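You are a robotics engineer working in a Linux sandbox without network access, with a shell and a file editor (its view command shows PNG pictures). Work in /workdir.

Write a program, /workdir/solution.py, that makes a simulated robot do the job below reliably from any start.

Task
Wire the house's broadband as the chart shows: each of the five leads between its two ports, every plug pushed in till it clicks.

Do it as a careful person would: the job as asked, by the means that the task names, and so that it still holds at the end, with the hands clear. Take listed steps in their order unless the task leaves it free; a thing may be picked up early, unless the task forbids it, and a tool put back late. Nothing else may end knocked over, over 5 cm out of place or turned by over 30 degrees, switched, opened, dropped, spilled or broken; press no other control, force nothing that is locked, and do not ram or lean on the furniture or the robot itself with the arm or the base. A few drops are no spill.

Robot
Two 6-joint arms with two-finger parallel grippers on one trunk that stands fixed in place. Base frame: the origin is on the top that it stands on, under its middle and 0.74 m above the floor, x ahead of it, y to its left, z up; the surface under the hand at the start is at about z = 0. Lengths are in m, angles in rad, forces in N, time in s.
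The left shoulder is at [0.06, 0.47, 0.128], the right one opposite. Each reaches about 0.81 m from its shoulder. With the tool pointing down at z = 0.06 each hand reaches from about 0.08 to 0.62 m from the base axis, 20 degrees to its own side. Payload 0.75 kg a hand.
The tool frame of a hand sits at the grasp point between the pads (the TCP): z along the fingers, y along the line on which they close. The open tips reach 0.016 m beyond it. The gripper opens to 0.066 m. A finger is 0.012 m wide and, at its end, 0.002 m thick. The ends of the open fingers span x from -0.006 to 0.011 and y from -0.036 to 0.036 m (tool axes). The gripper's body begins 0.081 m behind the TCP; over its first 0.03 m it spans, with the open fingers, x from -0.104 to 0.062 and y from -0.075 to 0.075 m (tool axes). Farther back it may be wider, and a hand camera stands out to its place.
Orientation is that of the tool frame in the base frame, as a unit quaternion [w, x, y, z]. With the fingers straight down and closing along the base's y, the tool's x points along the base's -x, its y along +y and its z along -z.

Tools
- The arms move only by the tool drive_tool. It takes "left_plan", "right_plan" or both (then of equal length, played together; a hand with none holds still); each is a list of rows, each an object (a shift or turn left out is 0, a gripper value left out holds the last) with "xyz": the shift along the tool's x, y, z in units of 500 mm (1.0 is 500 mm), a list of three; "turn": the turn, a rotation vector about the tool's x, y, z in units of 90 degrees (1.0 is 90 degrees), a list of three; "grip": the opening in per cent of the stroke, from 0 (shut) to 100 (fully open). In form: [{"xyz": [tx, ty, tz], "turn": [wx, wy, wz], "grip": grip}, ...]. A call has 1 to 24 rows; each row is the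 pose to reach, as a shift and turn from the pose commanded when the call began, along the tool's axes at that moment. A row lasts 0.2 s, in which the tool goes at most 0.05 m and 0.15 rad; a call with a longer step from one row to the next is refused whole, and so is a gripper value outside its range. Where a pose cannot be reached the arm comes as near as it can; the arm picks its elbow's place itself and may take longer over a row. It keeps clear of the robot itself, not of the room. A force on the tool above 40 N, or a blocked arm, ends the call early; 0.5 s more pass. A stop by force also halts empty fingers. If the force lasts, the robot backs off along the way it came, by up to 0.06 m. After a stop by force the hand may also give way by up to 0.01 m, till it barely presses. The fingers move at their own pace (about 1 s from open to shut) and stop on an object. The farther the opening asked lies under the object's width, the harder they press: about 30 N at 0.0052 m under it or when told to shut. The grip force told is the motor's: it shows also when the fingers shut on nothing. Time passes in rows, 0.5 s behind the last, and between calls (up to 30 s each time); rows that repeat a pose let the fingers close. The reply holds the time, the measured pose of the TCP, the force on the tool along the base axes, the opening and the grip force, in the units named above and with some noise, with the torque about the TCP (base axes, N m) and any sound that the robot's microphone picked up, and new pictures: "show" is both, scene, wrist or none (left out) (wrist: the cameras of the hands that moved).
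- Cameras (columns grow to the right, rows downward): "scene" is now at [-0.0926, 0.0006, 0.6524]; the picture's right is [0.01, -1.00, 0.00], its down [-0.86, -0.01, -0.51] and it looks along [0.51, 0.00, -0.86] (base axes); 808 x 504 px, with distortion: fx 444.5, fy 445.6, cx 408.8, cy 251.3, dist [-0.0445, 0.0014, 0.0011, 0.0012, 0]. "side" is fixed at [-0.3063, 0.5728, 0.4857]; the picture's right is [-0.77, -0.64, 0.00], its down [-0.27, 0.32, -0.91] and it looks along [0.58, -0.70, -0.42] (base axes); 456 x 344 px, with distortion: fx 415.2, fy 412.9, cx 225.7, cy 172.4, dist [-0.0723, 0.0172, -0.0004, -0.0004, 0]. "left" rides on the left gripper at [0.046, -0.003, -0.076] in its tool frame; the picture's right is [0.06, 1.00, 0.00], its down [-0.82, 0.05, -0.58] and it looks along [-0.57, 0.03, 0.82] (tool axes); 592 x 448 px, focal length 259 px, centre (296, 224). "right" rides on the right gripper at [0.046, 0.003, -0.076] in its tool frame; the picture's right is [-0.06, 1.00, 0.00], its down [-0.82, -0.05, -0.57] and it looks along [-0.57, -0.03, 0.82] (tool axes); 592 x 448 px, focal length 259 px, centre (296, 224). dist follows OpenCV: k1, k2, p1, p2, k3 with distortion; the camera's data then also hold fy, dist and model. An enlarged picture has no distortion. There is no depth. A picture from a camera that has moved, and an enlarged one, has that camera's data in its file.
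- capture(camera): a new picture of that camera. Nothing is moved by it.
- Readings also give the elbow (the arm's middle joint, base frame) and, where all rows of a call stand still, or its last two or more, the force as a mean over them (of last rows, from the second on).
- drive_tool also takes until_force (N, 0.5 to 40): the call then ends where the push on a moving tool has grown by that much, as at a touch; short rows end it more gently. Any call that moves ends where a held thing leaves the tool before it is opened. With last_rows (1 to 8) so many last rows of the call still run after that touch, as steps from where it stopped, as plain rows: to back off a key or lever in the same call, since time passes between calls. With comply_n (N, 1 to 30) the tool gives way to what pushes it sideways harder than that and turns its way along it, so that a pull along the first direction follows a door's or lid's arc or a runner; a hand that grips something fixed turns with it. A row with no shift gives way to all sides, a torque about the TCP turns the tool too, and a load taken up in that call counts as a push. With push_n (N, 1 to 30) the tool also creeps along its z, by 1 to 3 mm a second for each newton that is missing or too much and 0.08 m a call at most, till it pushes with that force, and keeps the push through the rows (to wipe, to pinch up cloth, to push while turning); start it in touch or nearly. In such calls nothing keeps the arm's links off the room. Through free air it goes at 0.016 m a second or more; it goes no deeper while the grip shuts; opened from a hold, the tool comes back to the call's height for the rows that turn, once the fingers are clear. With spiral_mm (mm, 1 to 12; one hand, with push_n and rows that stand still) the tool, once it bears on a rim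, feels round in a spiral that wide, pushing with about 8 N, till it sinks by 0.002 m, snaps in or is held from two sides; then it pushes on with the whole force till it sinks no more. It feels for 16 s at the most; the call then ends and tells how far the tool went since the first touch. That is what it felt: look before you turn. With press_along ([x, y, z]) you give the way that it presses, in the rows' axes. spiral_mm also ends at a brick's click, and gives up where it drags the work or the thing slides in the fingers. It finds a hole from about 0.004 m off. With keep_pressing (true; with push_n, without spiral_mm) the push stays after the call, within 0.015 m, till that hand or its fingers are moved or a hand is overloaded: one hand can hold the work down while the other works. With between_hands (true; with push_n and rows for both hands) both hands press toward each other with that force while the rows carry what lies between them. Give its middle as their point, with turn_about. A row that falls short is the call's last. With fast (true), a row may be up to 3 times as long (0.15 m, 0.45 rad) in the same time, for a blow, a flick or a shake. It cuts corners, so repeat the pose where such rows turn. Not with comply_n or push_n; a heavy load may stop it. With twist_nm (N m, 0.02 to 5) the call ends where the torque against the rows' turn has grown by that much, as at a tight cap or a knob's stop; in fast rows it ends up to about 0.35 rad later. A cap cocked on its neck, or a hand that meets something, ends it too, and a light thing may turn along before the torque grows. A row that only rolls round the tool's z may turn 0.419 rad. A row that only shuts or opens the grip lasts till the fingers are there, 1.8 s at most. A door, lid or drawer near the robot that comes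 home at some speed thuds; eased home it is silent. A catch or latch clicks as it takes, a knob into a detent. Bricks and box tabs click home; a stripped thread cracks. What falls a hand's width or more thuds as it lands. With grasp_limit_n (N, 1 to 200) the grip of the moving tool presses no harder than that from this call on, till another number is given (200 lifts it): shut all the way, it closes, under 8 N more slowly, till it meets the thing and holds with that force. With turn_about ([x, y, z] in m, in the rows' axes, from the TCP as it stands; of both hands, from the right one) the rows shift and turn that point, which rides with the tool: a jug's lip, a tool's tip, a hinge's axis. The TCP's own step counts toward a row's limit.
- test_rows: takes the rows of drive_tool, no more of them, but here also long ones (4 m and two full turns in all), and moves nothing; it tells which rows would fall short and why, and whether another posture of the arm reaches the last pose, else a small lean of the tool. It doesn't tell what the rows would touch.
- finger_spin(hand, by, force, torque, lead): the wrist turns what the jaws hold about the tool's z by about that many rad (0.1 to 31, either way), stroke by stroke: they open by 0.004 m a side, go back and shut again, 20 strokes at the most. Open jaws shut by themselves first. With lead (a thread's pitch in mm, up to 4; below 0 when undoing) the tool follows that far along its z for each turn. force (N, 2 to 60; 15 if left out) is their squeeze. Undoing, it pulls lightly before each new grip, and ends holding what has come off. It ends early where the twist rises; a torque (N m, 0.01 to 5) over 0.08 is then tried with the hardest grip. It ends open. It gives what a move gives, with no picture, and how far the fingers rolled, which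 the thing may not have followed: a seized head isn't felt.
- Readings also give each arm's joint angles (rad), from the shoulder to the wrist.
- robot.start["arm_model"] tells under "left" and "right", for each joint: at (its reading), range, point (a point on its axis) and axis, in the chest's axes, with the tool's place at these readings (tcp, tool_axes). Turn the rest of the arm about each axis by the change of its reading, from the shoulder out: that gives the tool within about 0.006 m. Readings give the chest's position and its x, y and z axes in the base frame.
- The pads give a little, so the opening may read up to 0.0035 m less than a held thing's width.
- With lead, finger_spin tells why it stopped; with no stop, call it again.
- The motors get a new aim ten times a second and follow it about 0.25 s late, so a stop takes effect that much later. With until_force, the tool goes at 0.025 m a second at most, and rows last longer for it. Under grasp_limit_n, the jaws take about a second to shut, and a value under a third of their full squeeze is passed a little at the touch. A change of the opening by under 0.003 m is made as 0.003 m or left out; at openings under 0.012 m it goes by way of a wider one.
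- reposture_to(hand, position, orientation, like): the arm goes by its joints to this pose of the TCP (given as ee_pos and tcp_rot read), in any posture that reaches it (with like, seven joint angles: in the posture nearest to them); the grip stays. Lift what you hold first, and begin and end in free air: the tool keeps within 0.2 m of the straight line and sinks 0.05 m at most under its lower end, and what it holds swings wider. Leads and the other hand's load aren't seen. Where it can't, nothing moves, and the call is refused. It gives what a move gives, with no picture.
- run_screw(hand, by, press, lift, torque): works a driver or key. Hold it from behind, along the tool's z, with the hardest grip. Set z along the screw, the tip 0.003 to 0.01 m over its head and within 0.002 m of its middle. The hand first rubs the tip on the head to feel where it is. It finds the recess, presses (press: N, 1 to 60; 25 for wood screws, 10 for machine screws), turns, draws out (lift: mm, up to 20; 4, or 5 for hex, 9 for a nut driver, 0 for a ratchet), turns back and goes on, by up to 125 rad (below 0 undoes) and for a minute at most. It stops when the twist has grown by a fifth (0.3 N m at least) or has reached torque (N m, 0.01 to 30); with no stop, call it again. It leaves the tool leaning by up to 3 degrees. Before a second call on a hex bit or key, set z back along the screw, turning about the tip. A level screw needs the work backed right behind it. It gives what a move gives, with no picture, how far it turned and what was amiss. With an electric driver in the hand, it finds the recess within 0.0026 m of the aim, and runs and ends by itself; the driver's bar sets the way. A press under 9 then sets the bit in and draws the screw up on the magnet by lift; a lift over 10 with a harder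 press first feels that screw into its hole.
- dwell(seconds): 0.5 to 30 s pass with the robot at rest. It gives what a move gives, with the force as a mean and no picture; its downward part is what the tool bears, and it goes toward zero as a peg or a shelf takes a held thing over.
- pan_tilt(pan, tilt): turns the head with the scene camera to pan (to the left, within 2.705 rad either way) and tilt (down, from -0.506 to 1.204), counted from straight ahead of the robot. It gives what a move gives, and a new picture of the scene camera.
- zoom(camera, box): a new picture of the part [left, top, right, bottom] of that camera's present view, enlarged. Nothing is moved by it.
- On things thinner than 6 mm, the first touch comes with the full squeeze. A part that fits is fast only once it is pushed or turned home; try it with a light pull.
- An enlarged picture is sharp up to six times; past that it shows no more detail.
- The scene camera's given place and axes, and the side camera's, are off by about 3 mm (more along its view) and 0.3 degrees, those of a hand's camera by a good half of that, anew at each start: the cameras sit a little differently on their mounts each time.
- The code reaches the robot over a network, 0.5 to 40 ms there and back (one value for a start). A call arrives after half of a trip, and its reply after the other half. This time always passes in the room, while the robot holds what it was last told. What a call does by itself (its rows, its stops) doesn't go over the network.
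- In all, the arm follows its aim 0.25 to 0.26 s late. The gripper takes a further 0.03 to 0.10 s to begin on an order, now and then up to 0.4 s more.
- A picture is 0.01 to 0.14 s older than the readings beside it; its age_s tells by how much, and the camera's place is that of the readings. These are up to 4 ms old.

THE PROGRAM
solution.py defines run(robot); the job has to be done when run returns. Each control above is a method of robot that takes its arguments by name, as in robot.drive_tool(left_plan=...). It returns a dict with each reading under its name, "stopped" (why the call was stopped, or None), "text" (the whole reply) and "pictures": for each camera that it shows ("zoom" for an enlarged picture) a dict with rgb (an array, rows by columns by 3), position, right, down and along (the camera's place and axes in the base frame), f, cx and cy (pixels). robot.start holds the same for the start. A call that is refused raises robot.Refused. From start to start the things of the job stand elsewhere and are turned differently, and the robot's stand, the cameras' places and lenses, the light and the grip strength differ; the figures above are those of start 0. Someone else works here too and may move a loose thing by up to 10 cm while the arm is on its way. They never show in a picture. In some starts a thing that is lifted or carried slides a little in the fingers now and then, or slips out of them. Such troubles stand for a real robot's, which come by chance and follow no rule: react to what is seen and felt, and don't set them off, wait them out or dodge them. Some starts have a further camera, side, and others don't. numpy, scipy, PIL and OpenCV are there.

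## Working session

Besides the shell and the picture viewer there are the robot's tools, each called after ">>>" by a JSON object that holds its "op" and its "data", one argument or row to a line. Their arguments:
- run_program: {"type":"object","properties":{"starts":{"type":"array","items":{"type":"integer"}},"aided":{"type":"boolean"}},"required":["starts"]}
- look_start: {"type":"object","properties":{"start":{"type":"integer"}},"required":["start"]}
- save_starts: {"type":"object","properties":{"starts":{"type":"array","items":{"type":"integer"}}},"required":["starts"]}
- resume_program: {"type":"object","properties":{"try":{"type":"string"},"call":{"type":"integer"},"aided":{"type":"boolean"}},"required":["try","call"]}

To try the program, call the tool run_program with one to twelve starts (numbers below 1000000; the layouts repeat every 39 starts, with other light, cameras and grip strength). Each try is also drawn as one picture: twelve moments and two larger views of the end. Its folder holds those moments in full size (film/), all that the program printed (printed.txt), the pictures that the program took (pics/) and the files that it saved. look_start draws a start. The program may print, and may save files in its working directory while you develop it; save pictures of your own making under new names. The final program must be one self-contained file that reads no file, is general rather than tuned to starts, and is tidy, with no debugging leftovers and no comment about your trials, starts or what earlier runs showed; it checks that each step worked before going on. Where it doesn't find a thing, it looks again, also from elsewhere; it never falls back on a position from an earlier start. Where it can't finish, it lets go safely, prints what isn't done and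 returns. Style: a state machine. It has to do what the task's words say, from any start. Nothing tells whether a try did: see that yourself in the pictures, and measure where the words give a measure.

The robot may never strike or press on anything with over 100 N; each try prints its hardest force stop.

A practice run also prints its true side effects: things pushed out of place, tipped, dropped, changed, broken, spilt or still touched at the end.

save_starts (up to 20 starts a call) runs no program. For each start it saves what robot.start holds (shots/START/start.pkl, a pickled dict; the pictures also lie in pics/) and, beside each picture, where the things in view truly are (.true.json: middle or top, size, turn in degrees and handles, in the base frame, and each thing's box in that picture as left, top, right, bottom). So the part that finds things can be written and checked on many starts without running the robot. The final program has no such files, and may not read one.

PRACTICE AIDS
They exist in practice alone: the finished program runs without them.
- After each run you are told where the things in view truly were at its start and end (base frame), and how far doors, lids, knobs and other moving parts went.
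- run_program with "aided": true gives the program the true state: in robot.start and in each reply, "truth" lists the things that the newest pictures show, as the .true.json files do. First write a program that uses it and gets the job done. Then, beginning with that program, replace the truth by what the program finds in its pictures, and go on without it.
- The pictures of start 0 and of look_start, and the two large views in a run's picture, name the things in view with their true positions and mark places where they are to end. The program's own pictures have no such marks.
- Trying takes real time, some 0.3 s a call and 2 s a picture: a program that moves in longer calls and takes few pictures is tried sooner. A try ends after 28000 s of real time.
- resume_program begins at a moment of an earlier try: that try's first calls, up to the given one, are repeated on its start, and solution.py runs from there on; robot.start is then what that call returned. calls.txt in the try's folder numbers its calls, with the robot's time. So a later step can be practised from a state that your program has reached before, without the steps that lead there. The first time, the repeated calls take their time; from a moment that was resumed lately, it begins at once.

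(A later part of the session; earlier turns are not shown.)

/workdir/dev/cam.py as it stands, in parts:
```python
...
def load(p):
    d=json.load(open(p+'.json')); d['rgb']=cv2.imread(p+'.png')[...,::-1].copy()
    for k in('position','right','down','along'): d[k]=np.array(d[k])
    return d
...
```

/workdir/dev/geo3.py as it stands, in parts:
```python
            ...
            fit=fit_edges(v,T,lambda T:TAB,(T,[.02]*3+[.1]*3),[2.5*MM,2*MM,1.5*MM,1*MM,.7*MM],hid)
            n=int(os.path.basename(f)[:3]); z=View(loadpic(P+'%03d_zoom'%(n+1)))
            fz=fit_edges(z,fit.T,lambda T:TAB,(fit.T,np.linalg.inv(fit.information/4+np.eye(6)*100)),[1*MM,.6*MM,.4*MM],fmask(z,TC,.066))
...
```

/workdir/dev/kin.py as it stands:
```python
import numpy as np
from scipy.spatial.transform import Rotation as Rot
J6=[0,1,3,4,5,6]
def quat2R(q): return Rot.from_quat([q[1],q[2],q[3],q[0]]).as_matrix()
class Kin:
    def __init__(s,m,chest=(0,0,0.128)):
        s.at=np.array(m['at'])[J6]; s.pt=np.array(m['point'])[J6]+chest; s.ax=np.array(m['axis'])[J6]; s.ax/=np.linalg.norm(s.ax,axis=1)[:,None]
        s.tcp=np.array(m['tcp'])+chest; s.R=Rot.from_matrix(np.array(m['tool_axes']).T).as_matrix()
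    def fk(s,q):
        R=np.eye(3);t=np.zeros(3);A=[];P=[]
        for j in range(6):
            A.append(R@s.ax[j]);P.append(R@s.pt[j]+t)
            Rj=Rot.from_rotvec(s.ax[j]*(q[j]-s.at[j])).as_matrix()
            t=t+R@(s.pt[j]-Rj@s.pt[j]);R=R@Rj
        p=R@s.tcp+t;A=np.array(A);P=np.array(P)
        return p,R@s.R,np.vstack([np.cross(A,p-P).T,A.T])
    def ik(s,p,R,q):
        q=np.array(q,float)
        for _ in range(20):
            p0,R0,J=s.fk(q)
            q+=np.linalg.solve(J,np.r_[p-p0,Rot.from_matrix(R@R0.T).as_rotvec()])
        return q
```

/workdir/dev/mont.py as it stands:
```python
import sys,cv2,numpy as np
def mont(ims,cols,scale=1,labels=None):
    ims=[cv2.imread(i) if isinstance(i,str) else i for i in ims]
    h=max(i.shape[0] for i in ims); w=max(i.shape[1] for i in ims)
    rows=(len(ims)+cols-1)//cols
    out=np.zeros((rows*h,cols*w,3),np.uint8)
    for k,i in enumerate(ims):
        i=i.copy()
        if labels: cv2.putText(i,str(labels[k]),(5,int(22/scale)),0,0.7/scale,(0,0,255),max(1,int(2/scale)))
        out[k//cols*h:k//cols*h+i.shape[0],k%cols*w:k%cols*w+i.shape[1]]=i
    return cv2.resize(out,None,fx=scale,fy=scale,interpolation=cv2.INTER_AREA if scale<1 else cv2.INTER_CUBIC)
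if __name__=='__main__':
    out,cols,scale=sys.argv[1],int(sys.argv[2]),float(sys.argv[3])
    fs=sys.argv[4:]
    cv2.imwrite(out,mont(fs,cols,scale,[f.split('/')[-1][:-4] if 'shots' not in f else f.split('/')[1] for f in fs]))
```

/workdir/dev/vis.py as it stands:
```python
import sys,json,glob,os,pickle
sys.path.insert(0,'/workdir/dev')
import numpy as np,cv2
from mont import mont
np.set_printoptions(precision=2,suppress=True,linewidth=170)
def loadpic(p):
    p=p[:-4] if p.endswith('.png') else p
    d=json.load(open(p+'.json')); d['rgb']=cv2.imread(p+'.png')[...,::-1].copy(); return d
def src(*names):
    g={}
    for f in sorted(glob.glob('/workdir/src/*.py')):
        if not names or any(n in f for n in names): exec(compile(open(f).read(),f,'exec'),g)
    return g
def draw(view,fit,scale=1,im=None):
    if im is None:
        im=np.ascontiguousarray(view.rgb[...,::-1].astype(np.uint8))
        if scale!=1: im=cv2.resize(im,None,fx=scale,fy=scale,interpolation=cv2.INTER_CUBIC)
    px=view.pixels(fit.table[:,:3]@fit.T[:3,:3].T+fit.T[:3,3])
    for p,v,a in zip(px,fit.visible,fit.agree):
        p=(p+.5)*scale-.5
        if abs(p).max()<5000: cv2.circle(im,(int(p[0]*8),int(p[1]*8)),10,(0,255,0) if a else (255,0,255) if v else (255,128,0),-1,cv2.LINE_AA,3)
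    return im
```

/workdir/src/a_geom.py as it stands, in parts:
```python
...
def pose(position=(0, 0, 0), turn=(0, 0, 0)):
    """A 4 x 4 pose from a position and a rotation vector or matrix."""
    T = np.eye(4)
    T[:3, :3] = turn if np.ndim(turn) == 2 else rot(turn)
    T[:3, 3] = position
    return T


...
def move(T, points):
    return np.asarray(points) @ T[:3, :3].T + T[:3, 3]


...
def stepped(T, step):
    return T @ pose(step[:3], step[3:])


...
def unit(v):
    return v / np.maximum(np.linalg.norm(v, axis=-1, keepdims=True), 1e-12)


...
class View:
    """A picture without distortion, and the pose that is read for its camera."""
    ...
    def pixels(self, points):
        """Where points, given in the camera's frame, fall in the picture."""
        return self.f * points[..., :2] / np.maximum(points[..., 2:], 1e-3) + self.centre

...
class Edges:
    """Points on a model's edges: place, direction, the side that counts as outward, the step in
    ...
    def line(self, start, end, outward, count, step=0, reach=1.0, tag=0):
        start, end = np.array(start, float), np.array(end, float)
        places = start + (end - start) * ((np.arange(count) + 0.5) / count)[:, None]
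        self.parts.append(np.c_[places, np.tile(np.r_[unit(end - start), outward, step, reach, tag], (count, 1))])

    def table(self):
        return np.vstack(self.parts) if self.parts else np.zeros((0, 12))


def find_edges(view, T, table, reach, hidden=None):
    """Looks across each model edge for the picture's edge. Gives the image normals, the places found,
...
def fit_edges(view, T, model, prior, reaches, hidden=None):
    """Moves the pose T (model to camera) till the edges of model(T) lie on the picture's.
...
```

View /workdir/dev/v/a.png

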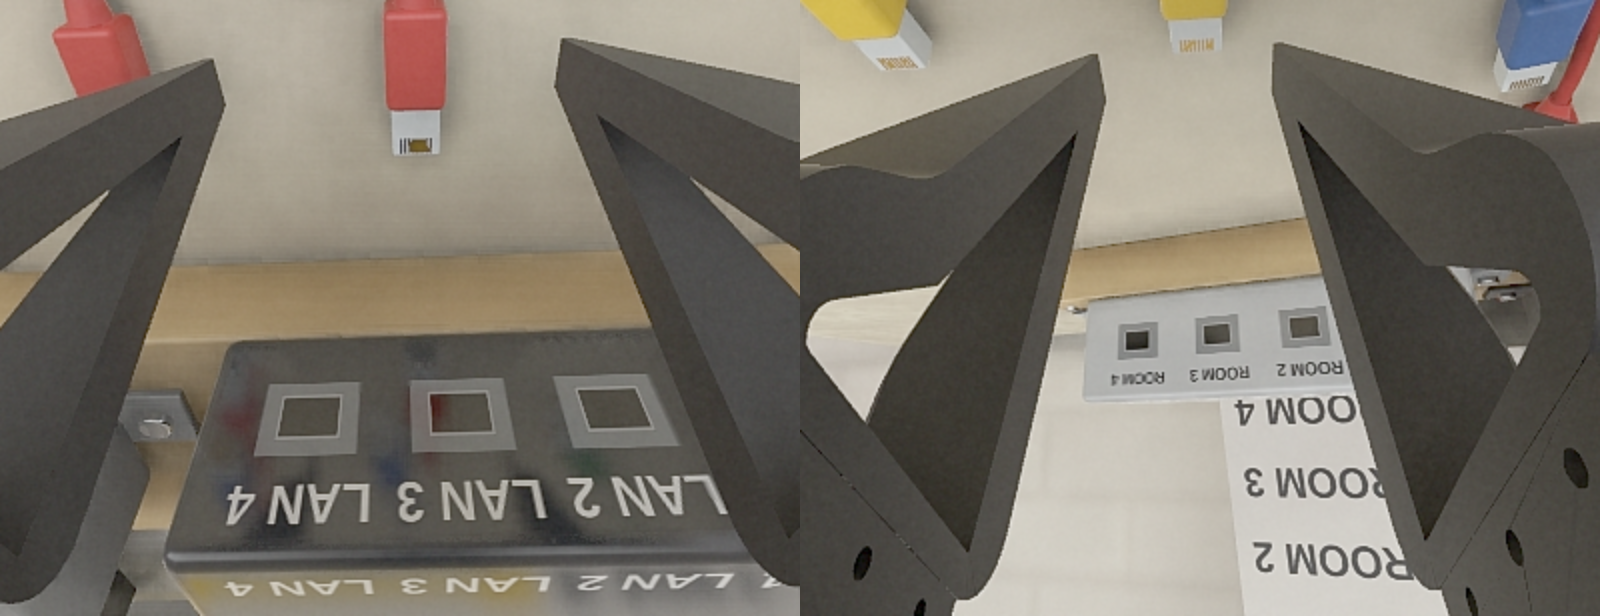

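```bash
cd /workdir/dev; sed -i "s/z=View(loadpic(P+'%03d_zoom'%(n+1)))/z=View(loadpic([g for g in sorted(glob.glob(P+'*zoom.png')) if g>f][0]))/" geo3.py; time python3 geo3.py | cut -c5-
```

```text
start0 right 121 1.30 1.00 112 1.00 [-5.12  1.02 -2.39] [ 0.18  0.03 -0.08] d [0.09 0.65 0.19]
start0 right 123 2.29 1.00 168 1.00 [-5.73  2.14 -1.95] [0.39 0.74 0.09] d [0.01 0.67 0.02]
start0 right 125 0.76 1.00 105 1.00 [-4.63  0.07 -2.29] [-0.15  0.12 -0.64] d [0.18 1.   0.65]
start0 right 127 0.77 1.00 116 1.00 [-5.03  0.94 -2.25] [ 0.02  0.14 -0.29] d [0.03 0.85 0.16]
start0 right 130 1.51 1.00 162 1.00 [-5.86  2.58 -1.87] [ 0.19  0.77 -0.09] d [-0.08  0.71 -0.2 ]
start0 right 132 1.46 1.00 131 1.00 [-4.81  0.22 -2.63] [-0.17 -0.01 -0.55] d [-0.03  0.9  -0.29]
start0 right 134 1.42 1.00 149 1.00 [-5.19  0.6  -2.24] [0.06 0.48 0.14] d [-0.07  0.7  -0.16]
start0 right 136 2.30 1.00 224 1.00 [-5.71  1.56 -1.76] [0.13 0.87 0.22] d [-0.03  0.62 -0.04]
start0 right 139 1.39 1.00 142 1.00 [-4.99  0.18 -2.63] [-0.13  0.25 -0.11] d [-0.05  1.16 -0.24]
start0 right 141 1.49 1.00 130 1.00 [-5.25  0.8  -2.19] [-0.05  0.52  0.  ] d [0.08 0.67 0.14]
start0 right 143 2.21 1.00 208 1.00 [-5.63  1.01 -1.48] [0.09 0.92 0.32] d [0.05 0.73 0.07]
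start0 right 145 1.40 1.00 168 1.00 [-4.71  0.28 -2.58] [-0.15  0.32 -0.14] d [-0.02  0.49 -0.08]
start0 left 261 0.78 1.00 56 1.00 [-6.28  2.82 -0.97] [-1.62  0.08  3.31] d [ 0.86  0.78 -0.85]
start0 left 264 0.77 1.00 56 1.00 [-7.01  3.92 -0.13] [-1.07  0.01  3.08] d [ 2.08  1.33 -2.41]
start0 left 266 0.79 1.00 56 1.00 [-5.97  3.22 -0.88] [-2.43  0.59  2.55] d [-0.05  0.8  -0.45]
start0 left 268 0.44 0.29 16 0.23 [-12.59  10.45  -8.86] [0.96 9.25 8.69] d [ 1.88  0.61 -0.47]
start0 left 270 0.79 1.00 56 1.00 [-7.07  3.16 -0.03] [-1.03  0.04  3.69] d [ 0.2   0.48 -0.9 ]
start0 left 272 0.02 0.29 16 0.20 [-4.1  -5.67  7.92] [-4.27 -3.52 -3.68] d [ 0.22  0.79 -0.51]
start0 left 274 0.75 1.00 106 1.00 [-7.35  2.73 -0.71] [-1.84 -0.56  3.51] d [-0.05  0.58 -0.15]
start0 left 276 1.11 1.00 118 1.00 [-7.32  1.47 -0.2 ] [-0.58 -0.29  4.53] d [-0.15  0.45 -0.25]
start0 left 278 1.41 1.00 116 1.00 [-6.84  2.72 -0.89] [-2.37 -0.41  3.11] d [-0.    1.24 -0.06]
start0 left 281 0.76 0.58 88 0.39 [-7.65  2.96  0.51] [2.55 1.26 3.06] d [0.01 0.05 0.27]
start0 left 283 2.26 1.00 224 1.00 [-7.67  2.87 -0.22] [-1.05 -0.45  3.93] d [-0.04  0.54 -0.08]
start0 left 285 1.49 1.00 169 1.00 [-6.82  2.71 -0.87] [-2.39 -0.59  3.23] d [0.02 0.94 0.08]
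start6 right 120 0.79 0.84 53 0.32 [  3.19 -11.24  -3.55] [-0.39 -2.11 -7.16] d [-0.04 -0.3  -0.7 ]
start6 right 122 1.52 1.00 132 1.00 [ 11.66 -24.12  -3.38] [-1.87 -0.56  1.1 ] d [-1.28 -0.09 -2.42]
start6 right 125 0.77 1.00 56 1.00 [ 10.97 -14.53  -0.3 ] [-2.26 -1.33 -3.92] d [-0.14  0.11 -1.33]
start6 right 127 2.24 1.00 168 1.00 [11.93 19.22 -2.32] [-1.44 -1.29  1.65] d [0.12 1.41 0.37]
start6 right 129 2.54 1.00 224 1.00 [ 12.44 -23.32  -2.38] [-1.54 -0.6   1.42] d [-0.2   0.67 -0.36]
start6 right 131 1.54 0.49 94 0.47 [11.05 17.31 -5.86] [-3.79 -4.66  3.83] d [0.32 2.51 2.77]
start6 right 134 1.44 1.00 112 1.00 [ 11.79 -22.91  -0.85] [-1.33 -1.81  1.01] d [-0.65 -0.46 -2.36]
start6 right 136 2.20 1.00 188 1.00 [ 11.77 -23.84  -1.69] [-1.3  -1.42  0.91] d [-0.41  0.15 -0.81]
start6 right 138 0.72 0.45 67 0.32 [ 9.95 -3.41  2.24] [  2.67  -0.79 -12.25] d [ 0.24 -1.46  0.34]
start6 right 140 2.27 0.94 176 0.91 [11.55 10.46 -0.51] [-1.28 -1.92  0.77] d [0.11 0.73 0.25]
start6 right 143 2.66 1.00 252 1.00 [ 11.67 -24.19  -1.17] [-1.19 -1.29  0.75] d [-0.12  0.5  -0.23]
start6 right 145 2.20 1.00 168 1.00 [ 11.31 -23.07   1.45] [-1.14 -2.06  0.54] d [-0.03  0.56 -0.25]
start6 left 261 0.78 0.59 61 0.66 [  0.2  -14.26  -6.35] [-2.94 -1.02 -0.24] d [-0.4   1.88 -2.54]
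start6 left 263 0.76 0.73 57 0.75 [-6.9  -8.89 -2.86] [-3.58 -0.02 -1.55] d [ 0.23  1.59 -0.67]
start6 left 265 1.42 1.00 112 1.00 [  7.68 -16.79  -4.7 ] [-2.31  1.47  4.44] d [-0.01  0.8  -0.05]
start6 left 267 0.77 1.00 90 1.00 [  6.45 -18.95  -5.49] [-2.05  0.74  4.1 ] d [-0.07  0.3  -0.24]
start6 left 269 1.22 1.00 130 1.00 [  5.24 -21.44  -3.79] [-1.59  1.64  4.02] d [-0.1   0.24 -0.19]
start6 left 272 1.40 1.00 112 1.00 [  8.8  -15.88  -6.13] [-2.38  0.86  3.55] d [-0.29  0.83 -1.6 ]
start6 left 274 1.85 1.00 202 1.00 [  7.16 -19.2   -5.85] [-1.96  1.11  3.73] d [-0.05  0.33 -0.12]
start6 left 276 2.17 1.00 192 1.00 [  5.25 -21.19  -4.8 ] [-1.53  1.31  3.73] d [-0.19 -0.33 -0.37]
start6 left 278 2.04 1.00 209 1.00 [  9.1  -17.45  -5.85] [-2.05  0.94  3.69] d [-0.03  0.67 -0.27]
start6 left 280 2.18 0.81 174 0.82 [ 7.47 14.85 -5.63] [-1.95  1.24  3.46] d [0.04 0.44 0.44]
start6 left 282 2.89 1.00 280 1.00 [  6.41 -21.04  -4.66] [-1.4   1.56  3.34] d [ 0.   -0.03  0.01]
start6 left 284 2.12 1.00 168 1.00 [  9.49 -17.65  -7.16] [-2.05  1.11  3.88] d [-0.    0.29 -0.29]
real	0m13.720s
user	0m14.152s
sys	0m0.439s
```

```bash
cd /workdir/dev; cat > geo4.py <<'E'
from vis import *
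globals().update(src('a_geom'))
from scipy.optimize import least_squares
def blocked(eye,P,lo,hi):
    d=eye-P; d[np.abs(d)<1e-9]=1e-9
    a,b=(np.array(lo)-P)/d,(np.array(hi)-P)/d
    t0,t1=np.minimum(a,b).max(1),np.maximum(a,b).min(1)
    return (t1>t0)&(t1>0.002)
def box(e,eye,lo,hi,r,tags,creases=False,count=8):
    lo,hi=np.array(lo)+r,np.array(hi)-r
    for ax in range(3):
        i,j=[k for k in range(3) if k!=ax]
        for si,sj in itertools.product((-1,1),repeat=2):
            p=(lo+hi)/2; p[i]=hi[i] if si>0 else lo[i]; p[j]=hi[j] if sj>0 else lo[j]
            a=np.eye(3)[ax]; out=np.zeros(3); out[i]=si;out[j]=sj
            n=unit(np.cross(a,eye-p)); n*=np.sign(n@out)
            if n[i]*si<0 or n[j]*sj<0: continue
            half=(hi-lo)[ax]/2*.9
            e.line(p+n*r-a*half,p+n*r+a*half,n,count*2 if ax==0 else count,0,1.,tags[0] if ax==0 else tags[1] if p[0]>(lo+hi)[0]/2 else tags[2])
def model(T,g,stripes=True,keep=None):
    ln,wn,hn,rn,lb,wb,hb,rb,lc,r1,r2,sp,sw,s0,s1,sz=g*MM
    eye=inv(T)[:3,3];e=Edges()
    box(e,eye,(-lb,-wb/2,-hb/2),(0,wb/2,hb/2),rb,(0,1,2))
    box(e,eye,(-.002,-wn/2,-hn/2),(ln,wn/2,hn/2),rn,(3,4,9))
    n=unit(np.cross([1,0,0],eye))
    for s in(-1,1): e.line([-lb-.002,0,0]+s*n*(r1+(r2-r1)*.002/lc),[-lb-lc+.001,0,0]+s*n*(r2-(r2-r1)*.001/lc),s*n,8,0,1.,7)
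    for k in range(8):
        y=(k-3.5)*sp;z=hn/2+sz
        for s in(-1,1):
            if stripes or (k,s) in((0,-1),(7,1)): e.line((s0+.0007,y+s*sw/2,z),(s1-.0007,y+s*sw/2,z),(0,s,0),3,1,.4*MM if stripes else 1,5)
        if stripes:
            e.line((s0,y-1e-5,z),(s0,y+1e-5,z),(-1,0,0),1,1,1.,6);e.line((s1,y-1e-5,z),(s1,y+1e-5,z),(1,0,0),1,1,1.,6)
    t=e.table();P=t[:,:3];tag=t[:,11]
    if keep is None:
      hid=(tag==9)|(blocked(eye,P,(-lb-.0005,-wb/2-.0003,-hb/2-.0003),(0.0003,wb/2+.0003,hb/2+.0003))&np.isin(tag,(3,4,5,6,7)))|(blocked(eye,P,(0,-wn/2,-hn/2),(ln,wn/2,hn/2))&(tag<3))|(blocked(eye,P,(-lb-.03,-.0035,-.0035),(-lb,.0035,.0035))&(tag<3))
      keep=~hid
    model.keep=keep
    return t[keep]
g=np.array([14,11.7,8,.4,22,14,12,1.5,11,4.5,3,1.02,.6,9,13.3,0.05])
# hand-picked: tip top corners (left,right), boot front top L/R, boot rear top L/R
def pnp(v,px,obj):
    K=np.array([[v.f,0,v.centre[0]],[0,v.f,v.centre[1]],[0,0,1]])
    ok,r,t=cv2.solvePnP(np.array(obj,float)*MM,np.array(px,float),K,None,flags=cv2.SOLVEPNP_SQPNP);return pose(t.ravel(),r.ravel())
O=[(14,5.85,4),(14,-5.85,4),(-.5,6.5,5.5),(-.5,-6.5,5.5),(-21.5,6.6,5.6),(-21.5,-6.6,5.6)]
D=[('003_start0/pics/010_zoom',[(365,278),(296,278),(372,211),(288,211),(376,65),(283,65)],O),
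('003_start0/pics/017_zoom',[(133,170),(103,108),(216,164),(189,75),(362,138),(335,40)],O),
('003_start0/pics/017_zoom',[(254,375),(243,345),(307,374),(299,335),(406,361),(393,320)],O),
('004_start0/pics/015_zoom',[(354,322),(248,326),(364,268),(228,273),(366,112),(194,118)],O),
('004_start0/pics/017_zoom',[(349,323),(241,327),(358,270),(222,276),(361,113),(187,119)],O),
('004_start0/pics/023_zoom',[(349,323),(241,327),(358,270),(222,276),(361,113),(187,119)],O)]
V=[View(loadpic('../runs/'+d[0])) for d in D];Ts=[pnp(v,d[1],d[2]) for v,d in zip(V,D)]
free=[0,1,2,4,6,7,9,10,11,12,13,14]
for it in range(6):
    obs=[];fits=[]
    for i,v in enumerate(V):
        f=fit_edges(v,Ts[i],lambda T:model(T,g,False),(Ts[i],[.02]*3+[.3]*3),[1.2*MM,.8*MM,.5*MM] if it<2 else [.4*MM])
        f=fit_edges(v,f.T,lambda T:model(T,g),(Ts[i],[.02]*3+[.3]*3),[.6*MM,.4*MM]);Ts[i]=f.T;fits.append(f)
        t=model(f.T,g);obs.append((model.keep,)+find_edges(v,f.T,t,(.9 if it<3 else .4)*MM))
    def res(x):
        gg=g.copy();gg[free]=x[:len(free)];o=[(gg-g)*.3]
        for i,v in enumerate(V):
            T=stepped(Ts[i],x[len(free)+6*i:][:6]*MM);keep,n,found,vis,seen=obs[i]
            o.append((((found-v.pixels(move(T,model(Ts[i],gg,True,keep)[:,:3])))*n).sum(1))[seen])
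        return np.concatenate(o)
    s=least_squares(res,np.r_[g[free],np.zeros(6*len(V))],loss='cauchy',f_scale=.7,max_nfev=15)
    g[free]=s.x[:len(free)];Ts=[stepped(Ts[i],s.x[len(free)+6*i:][:6]*MM) for i in range(len(V))]
    print(g,np.median(abs(s.fun)))
for v,T in zip(V,Ts): W=v.T@T;print(W[:3,3]*1000,Rotation.from_matrix(W[:3,:3]).as_euler('xyz',True))
cv2.imwrite('v/a.png',mont([draw(V[0],fits[0],2)[0:640,400:900],draw(V[1],fits[2],2,draw(V[1],fits[1],2))[0:800,150:1000],draw(V[3],fits[3],2)[:700,300:850]],3,.7))
cv2.imwrite('v/a.png',np.hstack([draw(V[0],fits[0],2)[0:800,480:850],draw(V[1],fits[2],2,draw(V[1],fits[1],2))[0:800,150:1000],draw(V[4],fits[4],2)[:800,330:780]]))
E
time python3 geo4.py
```

```text
[13.47 11.82  7.8   0.4  23.18 14.   12.4   1.65 11.    4.87  2.81  1.03  0.66  8.6  12.97  0.05] 0.23081578860295882
[13.42 11.91  7.63  0.4  23.66 14.   11.97  1.43 11.    4.89  2.89  1.04  0.67  8.45 12.9   0.05] 0.18852076034613524
[13.34 11.91  7.65  0.4  24.03 14.   11.92  1.57 11.    4.9   2.81  1.04  0.67  8.37 12.85  0.05] 0.14403480004926125
[13.3  11.89  7.65  0.4  24.03 14.   11.94  1.64 11.    4.89  2.8   1.04  0.67  8.3  12.75  0.05] 0.13201421050204454
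[13.28 11.89  7.66  0.4  24.03 14.   11.94  1.64 11.    4.89  2.79  1.04  0.67  8.29 12.74  0.05] 0.12942729490494212
[13.28 11.89  7.66  0.4  24.02 14.   11.94  1.64 11.    4.89  2.79  1.04  0.67  8.29 12.74  0.05] 0.12902023126553608
[382.25 -36.22   3.84] [-0.02 -0.51 -1.63]
[ 380.27 -108.59    4.06] [6.9  1.25 0.79]
[380.51 -34.56   2.62] [ 3.94  0.29 -0.3 ]
[ 267.87 -195.11    6.42] [  0.31  -0.44 -16.13]
[ 267.43 -195.82    6.49] [  0.26  -0.47 -16.3 ]
[ 392.5  -214.01   37.51] [-0.08 -0.42 -0.73]
real	0m28.607s
user	0m33.124s
sys	0m0.079s
```

View /workdir/dev/v/a.png

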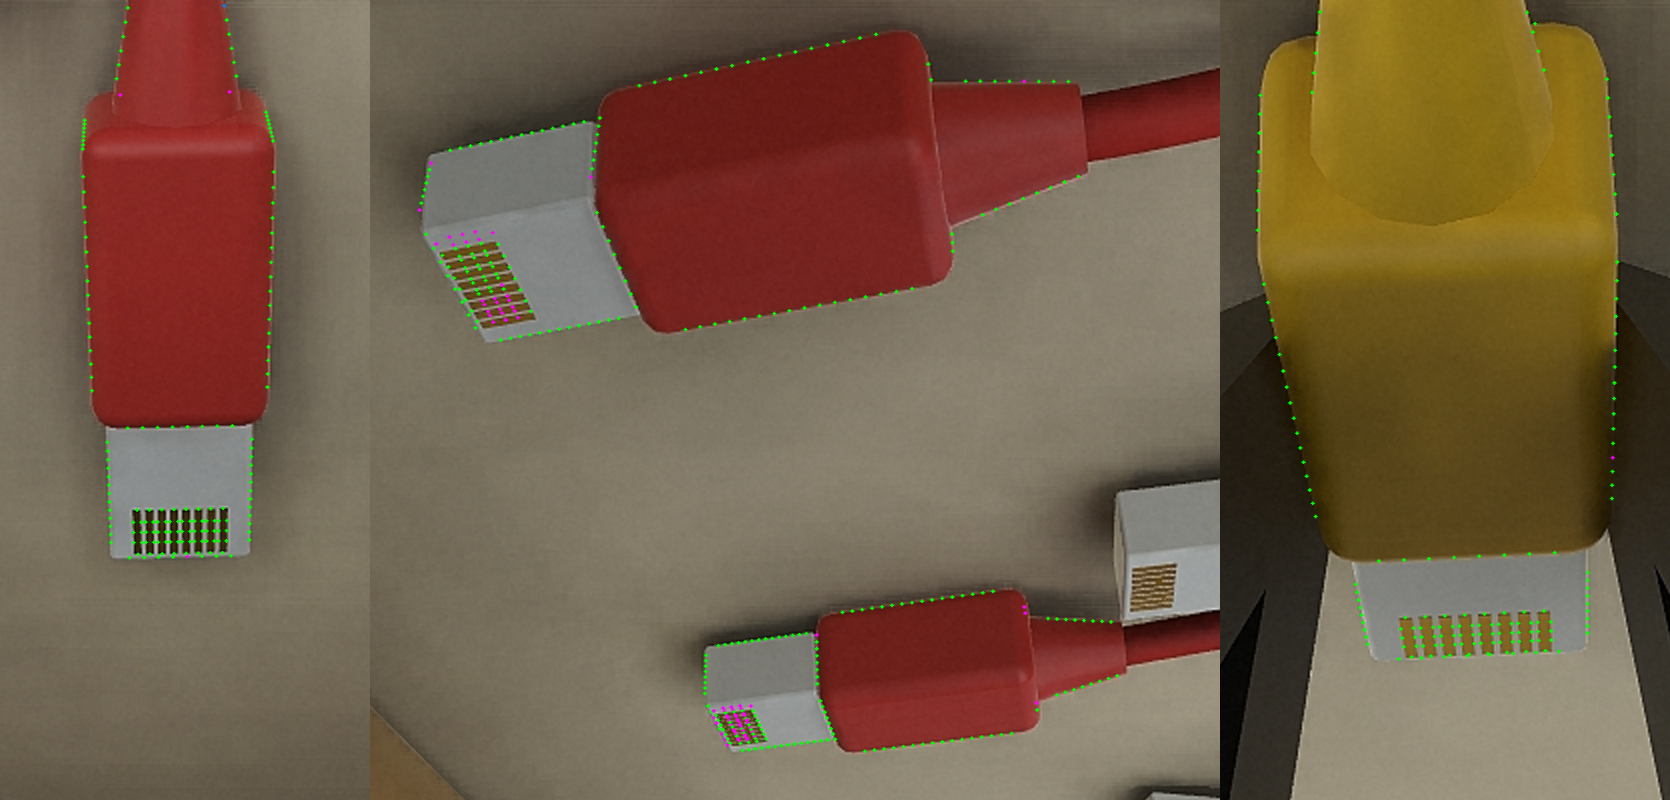

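```bash
cd /workdir/dev; python3 - <<'E'
s=open('geo4.py').read()
s=s.replace("g=np.array([14,11.7,8,.4,22,14,12,1.5,11,4.5,3,1.02,.6,9,13.3,0.05])","g=np.array([13,11.8,8,.4,24,14,12,1.5,10,4.9,2.9,1.03,.66,8.1,12.6,0.05])")
s=s.replace("O=[(14,5.85,4),(14,-5.85,4),(-.5,6.5,5.5),(-.5,-6.5,5.5),(-21.5,6.6,5.6),(-21.5,-6.6,5.6)]","O=[(13,5.85,4),(13,-5.85,4),(-.5,6.5,5.5),(-.5,-6.5,5.5),(-23.5,6.6,5.6),(-23.5,-6.6,5.6)]")
s=s.replace("        f=fit_edges(v,Ts[i],lambda T:model(T,g,False)","        if it==0 and i in(1,2): Ts[i]=fit_edges(v,Ts[i],lambda T:(lambda t:t[t[:,11]!=5])(model(T,g,False)),(Ts[i],[.02]*3+[.3]*3),[1.2*MM,.8*MM,.5*MM]).T; W=v.T@Ts[i]; print(Rotation.from_matrix(W[:3,:3]).as_euler('xyz',True))\n        f=fit_edges(v,Ts[i],lambda T:model(T,g,False)")
s=s.replace("[1.2*MM,.8*MM,.5*MM] if it<2 else [.4*MM]","[.8*MM,.5*MM] if it<1 and i not in(1,2) else [.4*MM]").replace("range(6):\n    obs","range(3):\n    obs")
open('geo4.py','w').write(s)
E
python3 geo4.py; cat > col.py <<'E'
from vis import *
globals().update(src('a_geom'))
from collections import defaultdict
S=defaultdict(list)
for s in range(27):
    p=loadpic(f'../shots/{s}/pics/000_scene');th=json.load(open(f'../shots/{s}/pics/000_scene.true.json'))['things']
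    rgb=p['rgb'].astype(float);tab=np.median(rgb[250:400,250:560].reshape(-1,3),0)
    S['table'].append(np.r_[np.log(tab[[0,2]]/tab[1]),tab[1]/100])
    for cam in('scene','left','right'):
      p=loadpic(f'../shots/{s}/pics/000_{cam}');th=json.load(open(f'../shots/{s}/pics/000_{cam}.true.json'))['things'];rgb=p['rgb'].astype(float)
      for t in th:
        if 'plug' in t['name']:
            l,tp,r,b=t['box'];c=t['name'].split()[0]
            if min(l,tp)<12 or r>rgb.shape[1]-12 or b>rgb.shape[0]-12: continue
            if cam!='scene' and b>150: continue
            big=rgb[max(tp-30,0):b+30,max(l-30,0):r+30].reshape(-1,3);tab=np.median(big,0)
            x=np.log((rgb[tp:b,l:r].reshape(-1,3)+5)/(tab+5));ab=np.c_[x[:,0]-x[:,1],x[:,2]-x[:,1],x[:,1]]
            k={'grey':ab[:,1]-ab[:,0]-2*abs(ab[:,2]+.3),'blue':ab[:,1]-ab[:,0],'red':ab[:,0],'green':-ab[:,0]-ab[:,1],'yellow':-ab[:,1]}[c]
            S[cam[:5].replace('left','right')+c].append(np.median(ab[k>np.percentile(k,80)],0))
            if c=='blue': k=ab[:,2]+ab[:,1]*(ab[:,1]<.35);S[cam[:5].replace('left','right')+'nose'].append(np.median(ab[k>np.percentile(k,93)],0))
for k in sorted(S): v=np.array(S[k]);print(k,len(v),np.median(v,0),np.percentile(v,5,0),np.percentile(v,95,0))
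E
python3 col.py
```

```text
[6.94 1.51 1.03]
[ 2.87 -2.2  -0.52]
[12.87 11.79  7.91  0.4  23.9  14.   12.09  1.76 10.    4.86  2.98  1.03  0.66  7.99 12.32  0.05] 0.14444834783740315
[12.97 11.83  7.99  0.4  23.93 14.   12.01  1.65 10.    4.89  3.    1.03  0.67  8.03 12.4   0.05] 0.14129456205055133
[13.   11.83  8.02  0.4  23.96 14.   12.05  1.68 10.    4.9   2.97  1.03  0.67  8.05 12.43  0.05] 0.1297805358526891
[382.18 -36.23   4.11] [-0.05 -1.52 -1.66]
[ 380.31 -108.76    4.36] [-0.7  -0.61 -0.76]
[380.27 -36.1    3.56] [ 0.   -0.07 -0.86]
[ 267.81 -195.09    6.41] [  0.33  -0.44 -16.11]
[ 267.38 -195.79    6.48] [  0.28  -0.47 -16.28]
[ 392.44 -214.     37.51] [-0.08 -0.42 -0.71]Traceback (most recent call last):
  File "/workdir/dev/col.py", line 13, in <module>
    l,tp,r,b=t['box'];c=t['name'].split()[0]
             ~^^^^^^^
KeyError: 'box'
```

```bash
cd /workdir/dev; sed -i "s/if 'plug' in t\['name'\]:/if 'plug' in t['name'] and 'box' in t:/" col.py; python3 col.py
```

```text
rightblue 54 [-0.45  0.62 -0.63] [-0.49  0.58 -0.69] [-0.41  0.65 -0.55]
rightgreen 41 [-0.61 -0.39 -0.32] [-0.63 -0.43 -0.36] [-0.57 -0.35 -0.24]
rightgrey 16 [-0.06  0.13 -0.24] [-0.07  0.03 -0.29] [-0.02  0.14 -0.21]
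rightnose 54 [-0.07  0.12  0.15] [-0.09  0.1   0.09] [-0.06  0.14  0.23]
rightred 40 [ 1.    0.04 -1.01] [ 0.93  0.02 -1.08] [ 1.04  0.06 -0.94]
rightyellow 24 [ 0.12 -0.99  0.  ] [ 0.1  -1.2  -0.27] [ 0.19 -0.8   0.03]
sceneblue 54 [-0.45  0.63 -0.66] [-0.49  0.59 -0.71] [-0.41  0.65 -0.57]
scenegreen 54 [-0.6  -0.39 -0.31] [-0.63 -0.42 -0.35] [-0.56 -0.37 -0.25]
scenegrey 54 [-0.06  0.13 -0.26] [-0.07  0.09 -0.29] [-0.04  0.14 -0.23]
scenenose 54 [-0.07  0.13  0.16] [-0.09  0.09  0.11] [-0.06  0.15  0.26]
scenered 54 [ 1.    0.02 -1.04] [ 0.95 -0.01 -1.09] [ 1.07  0.04 -0.95]
sceneyellow 54 [ 0.13 -1.02 -0.01] [ 0.11 -1.13 -0.03] [ 0.15 -0.93  0.06]
table 27 [ 0.06 -0.14  1.96] [ 0.02 -0.22  1.72] [ 0.13 -0.1   2.15]
```

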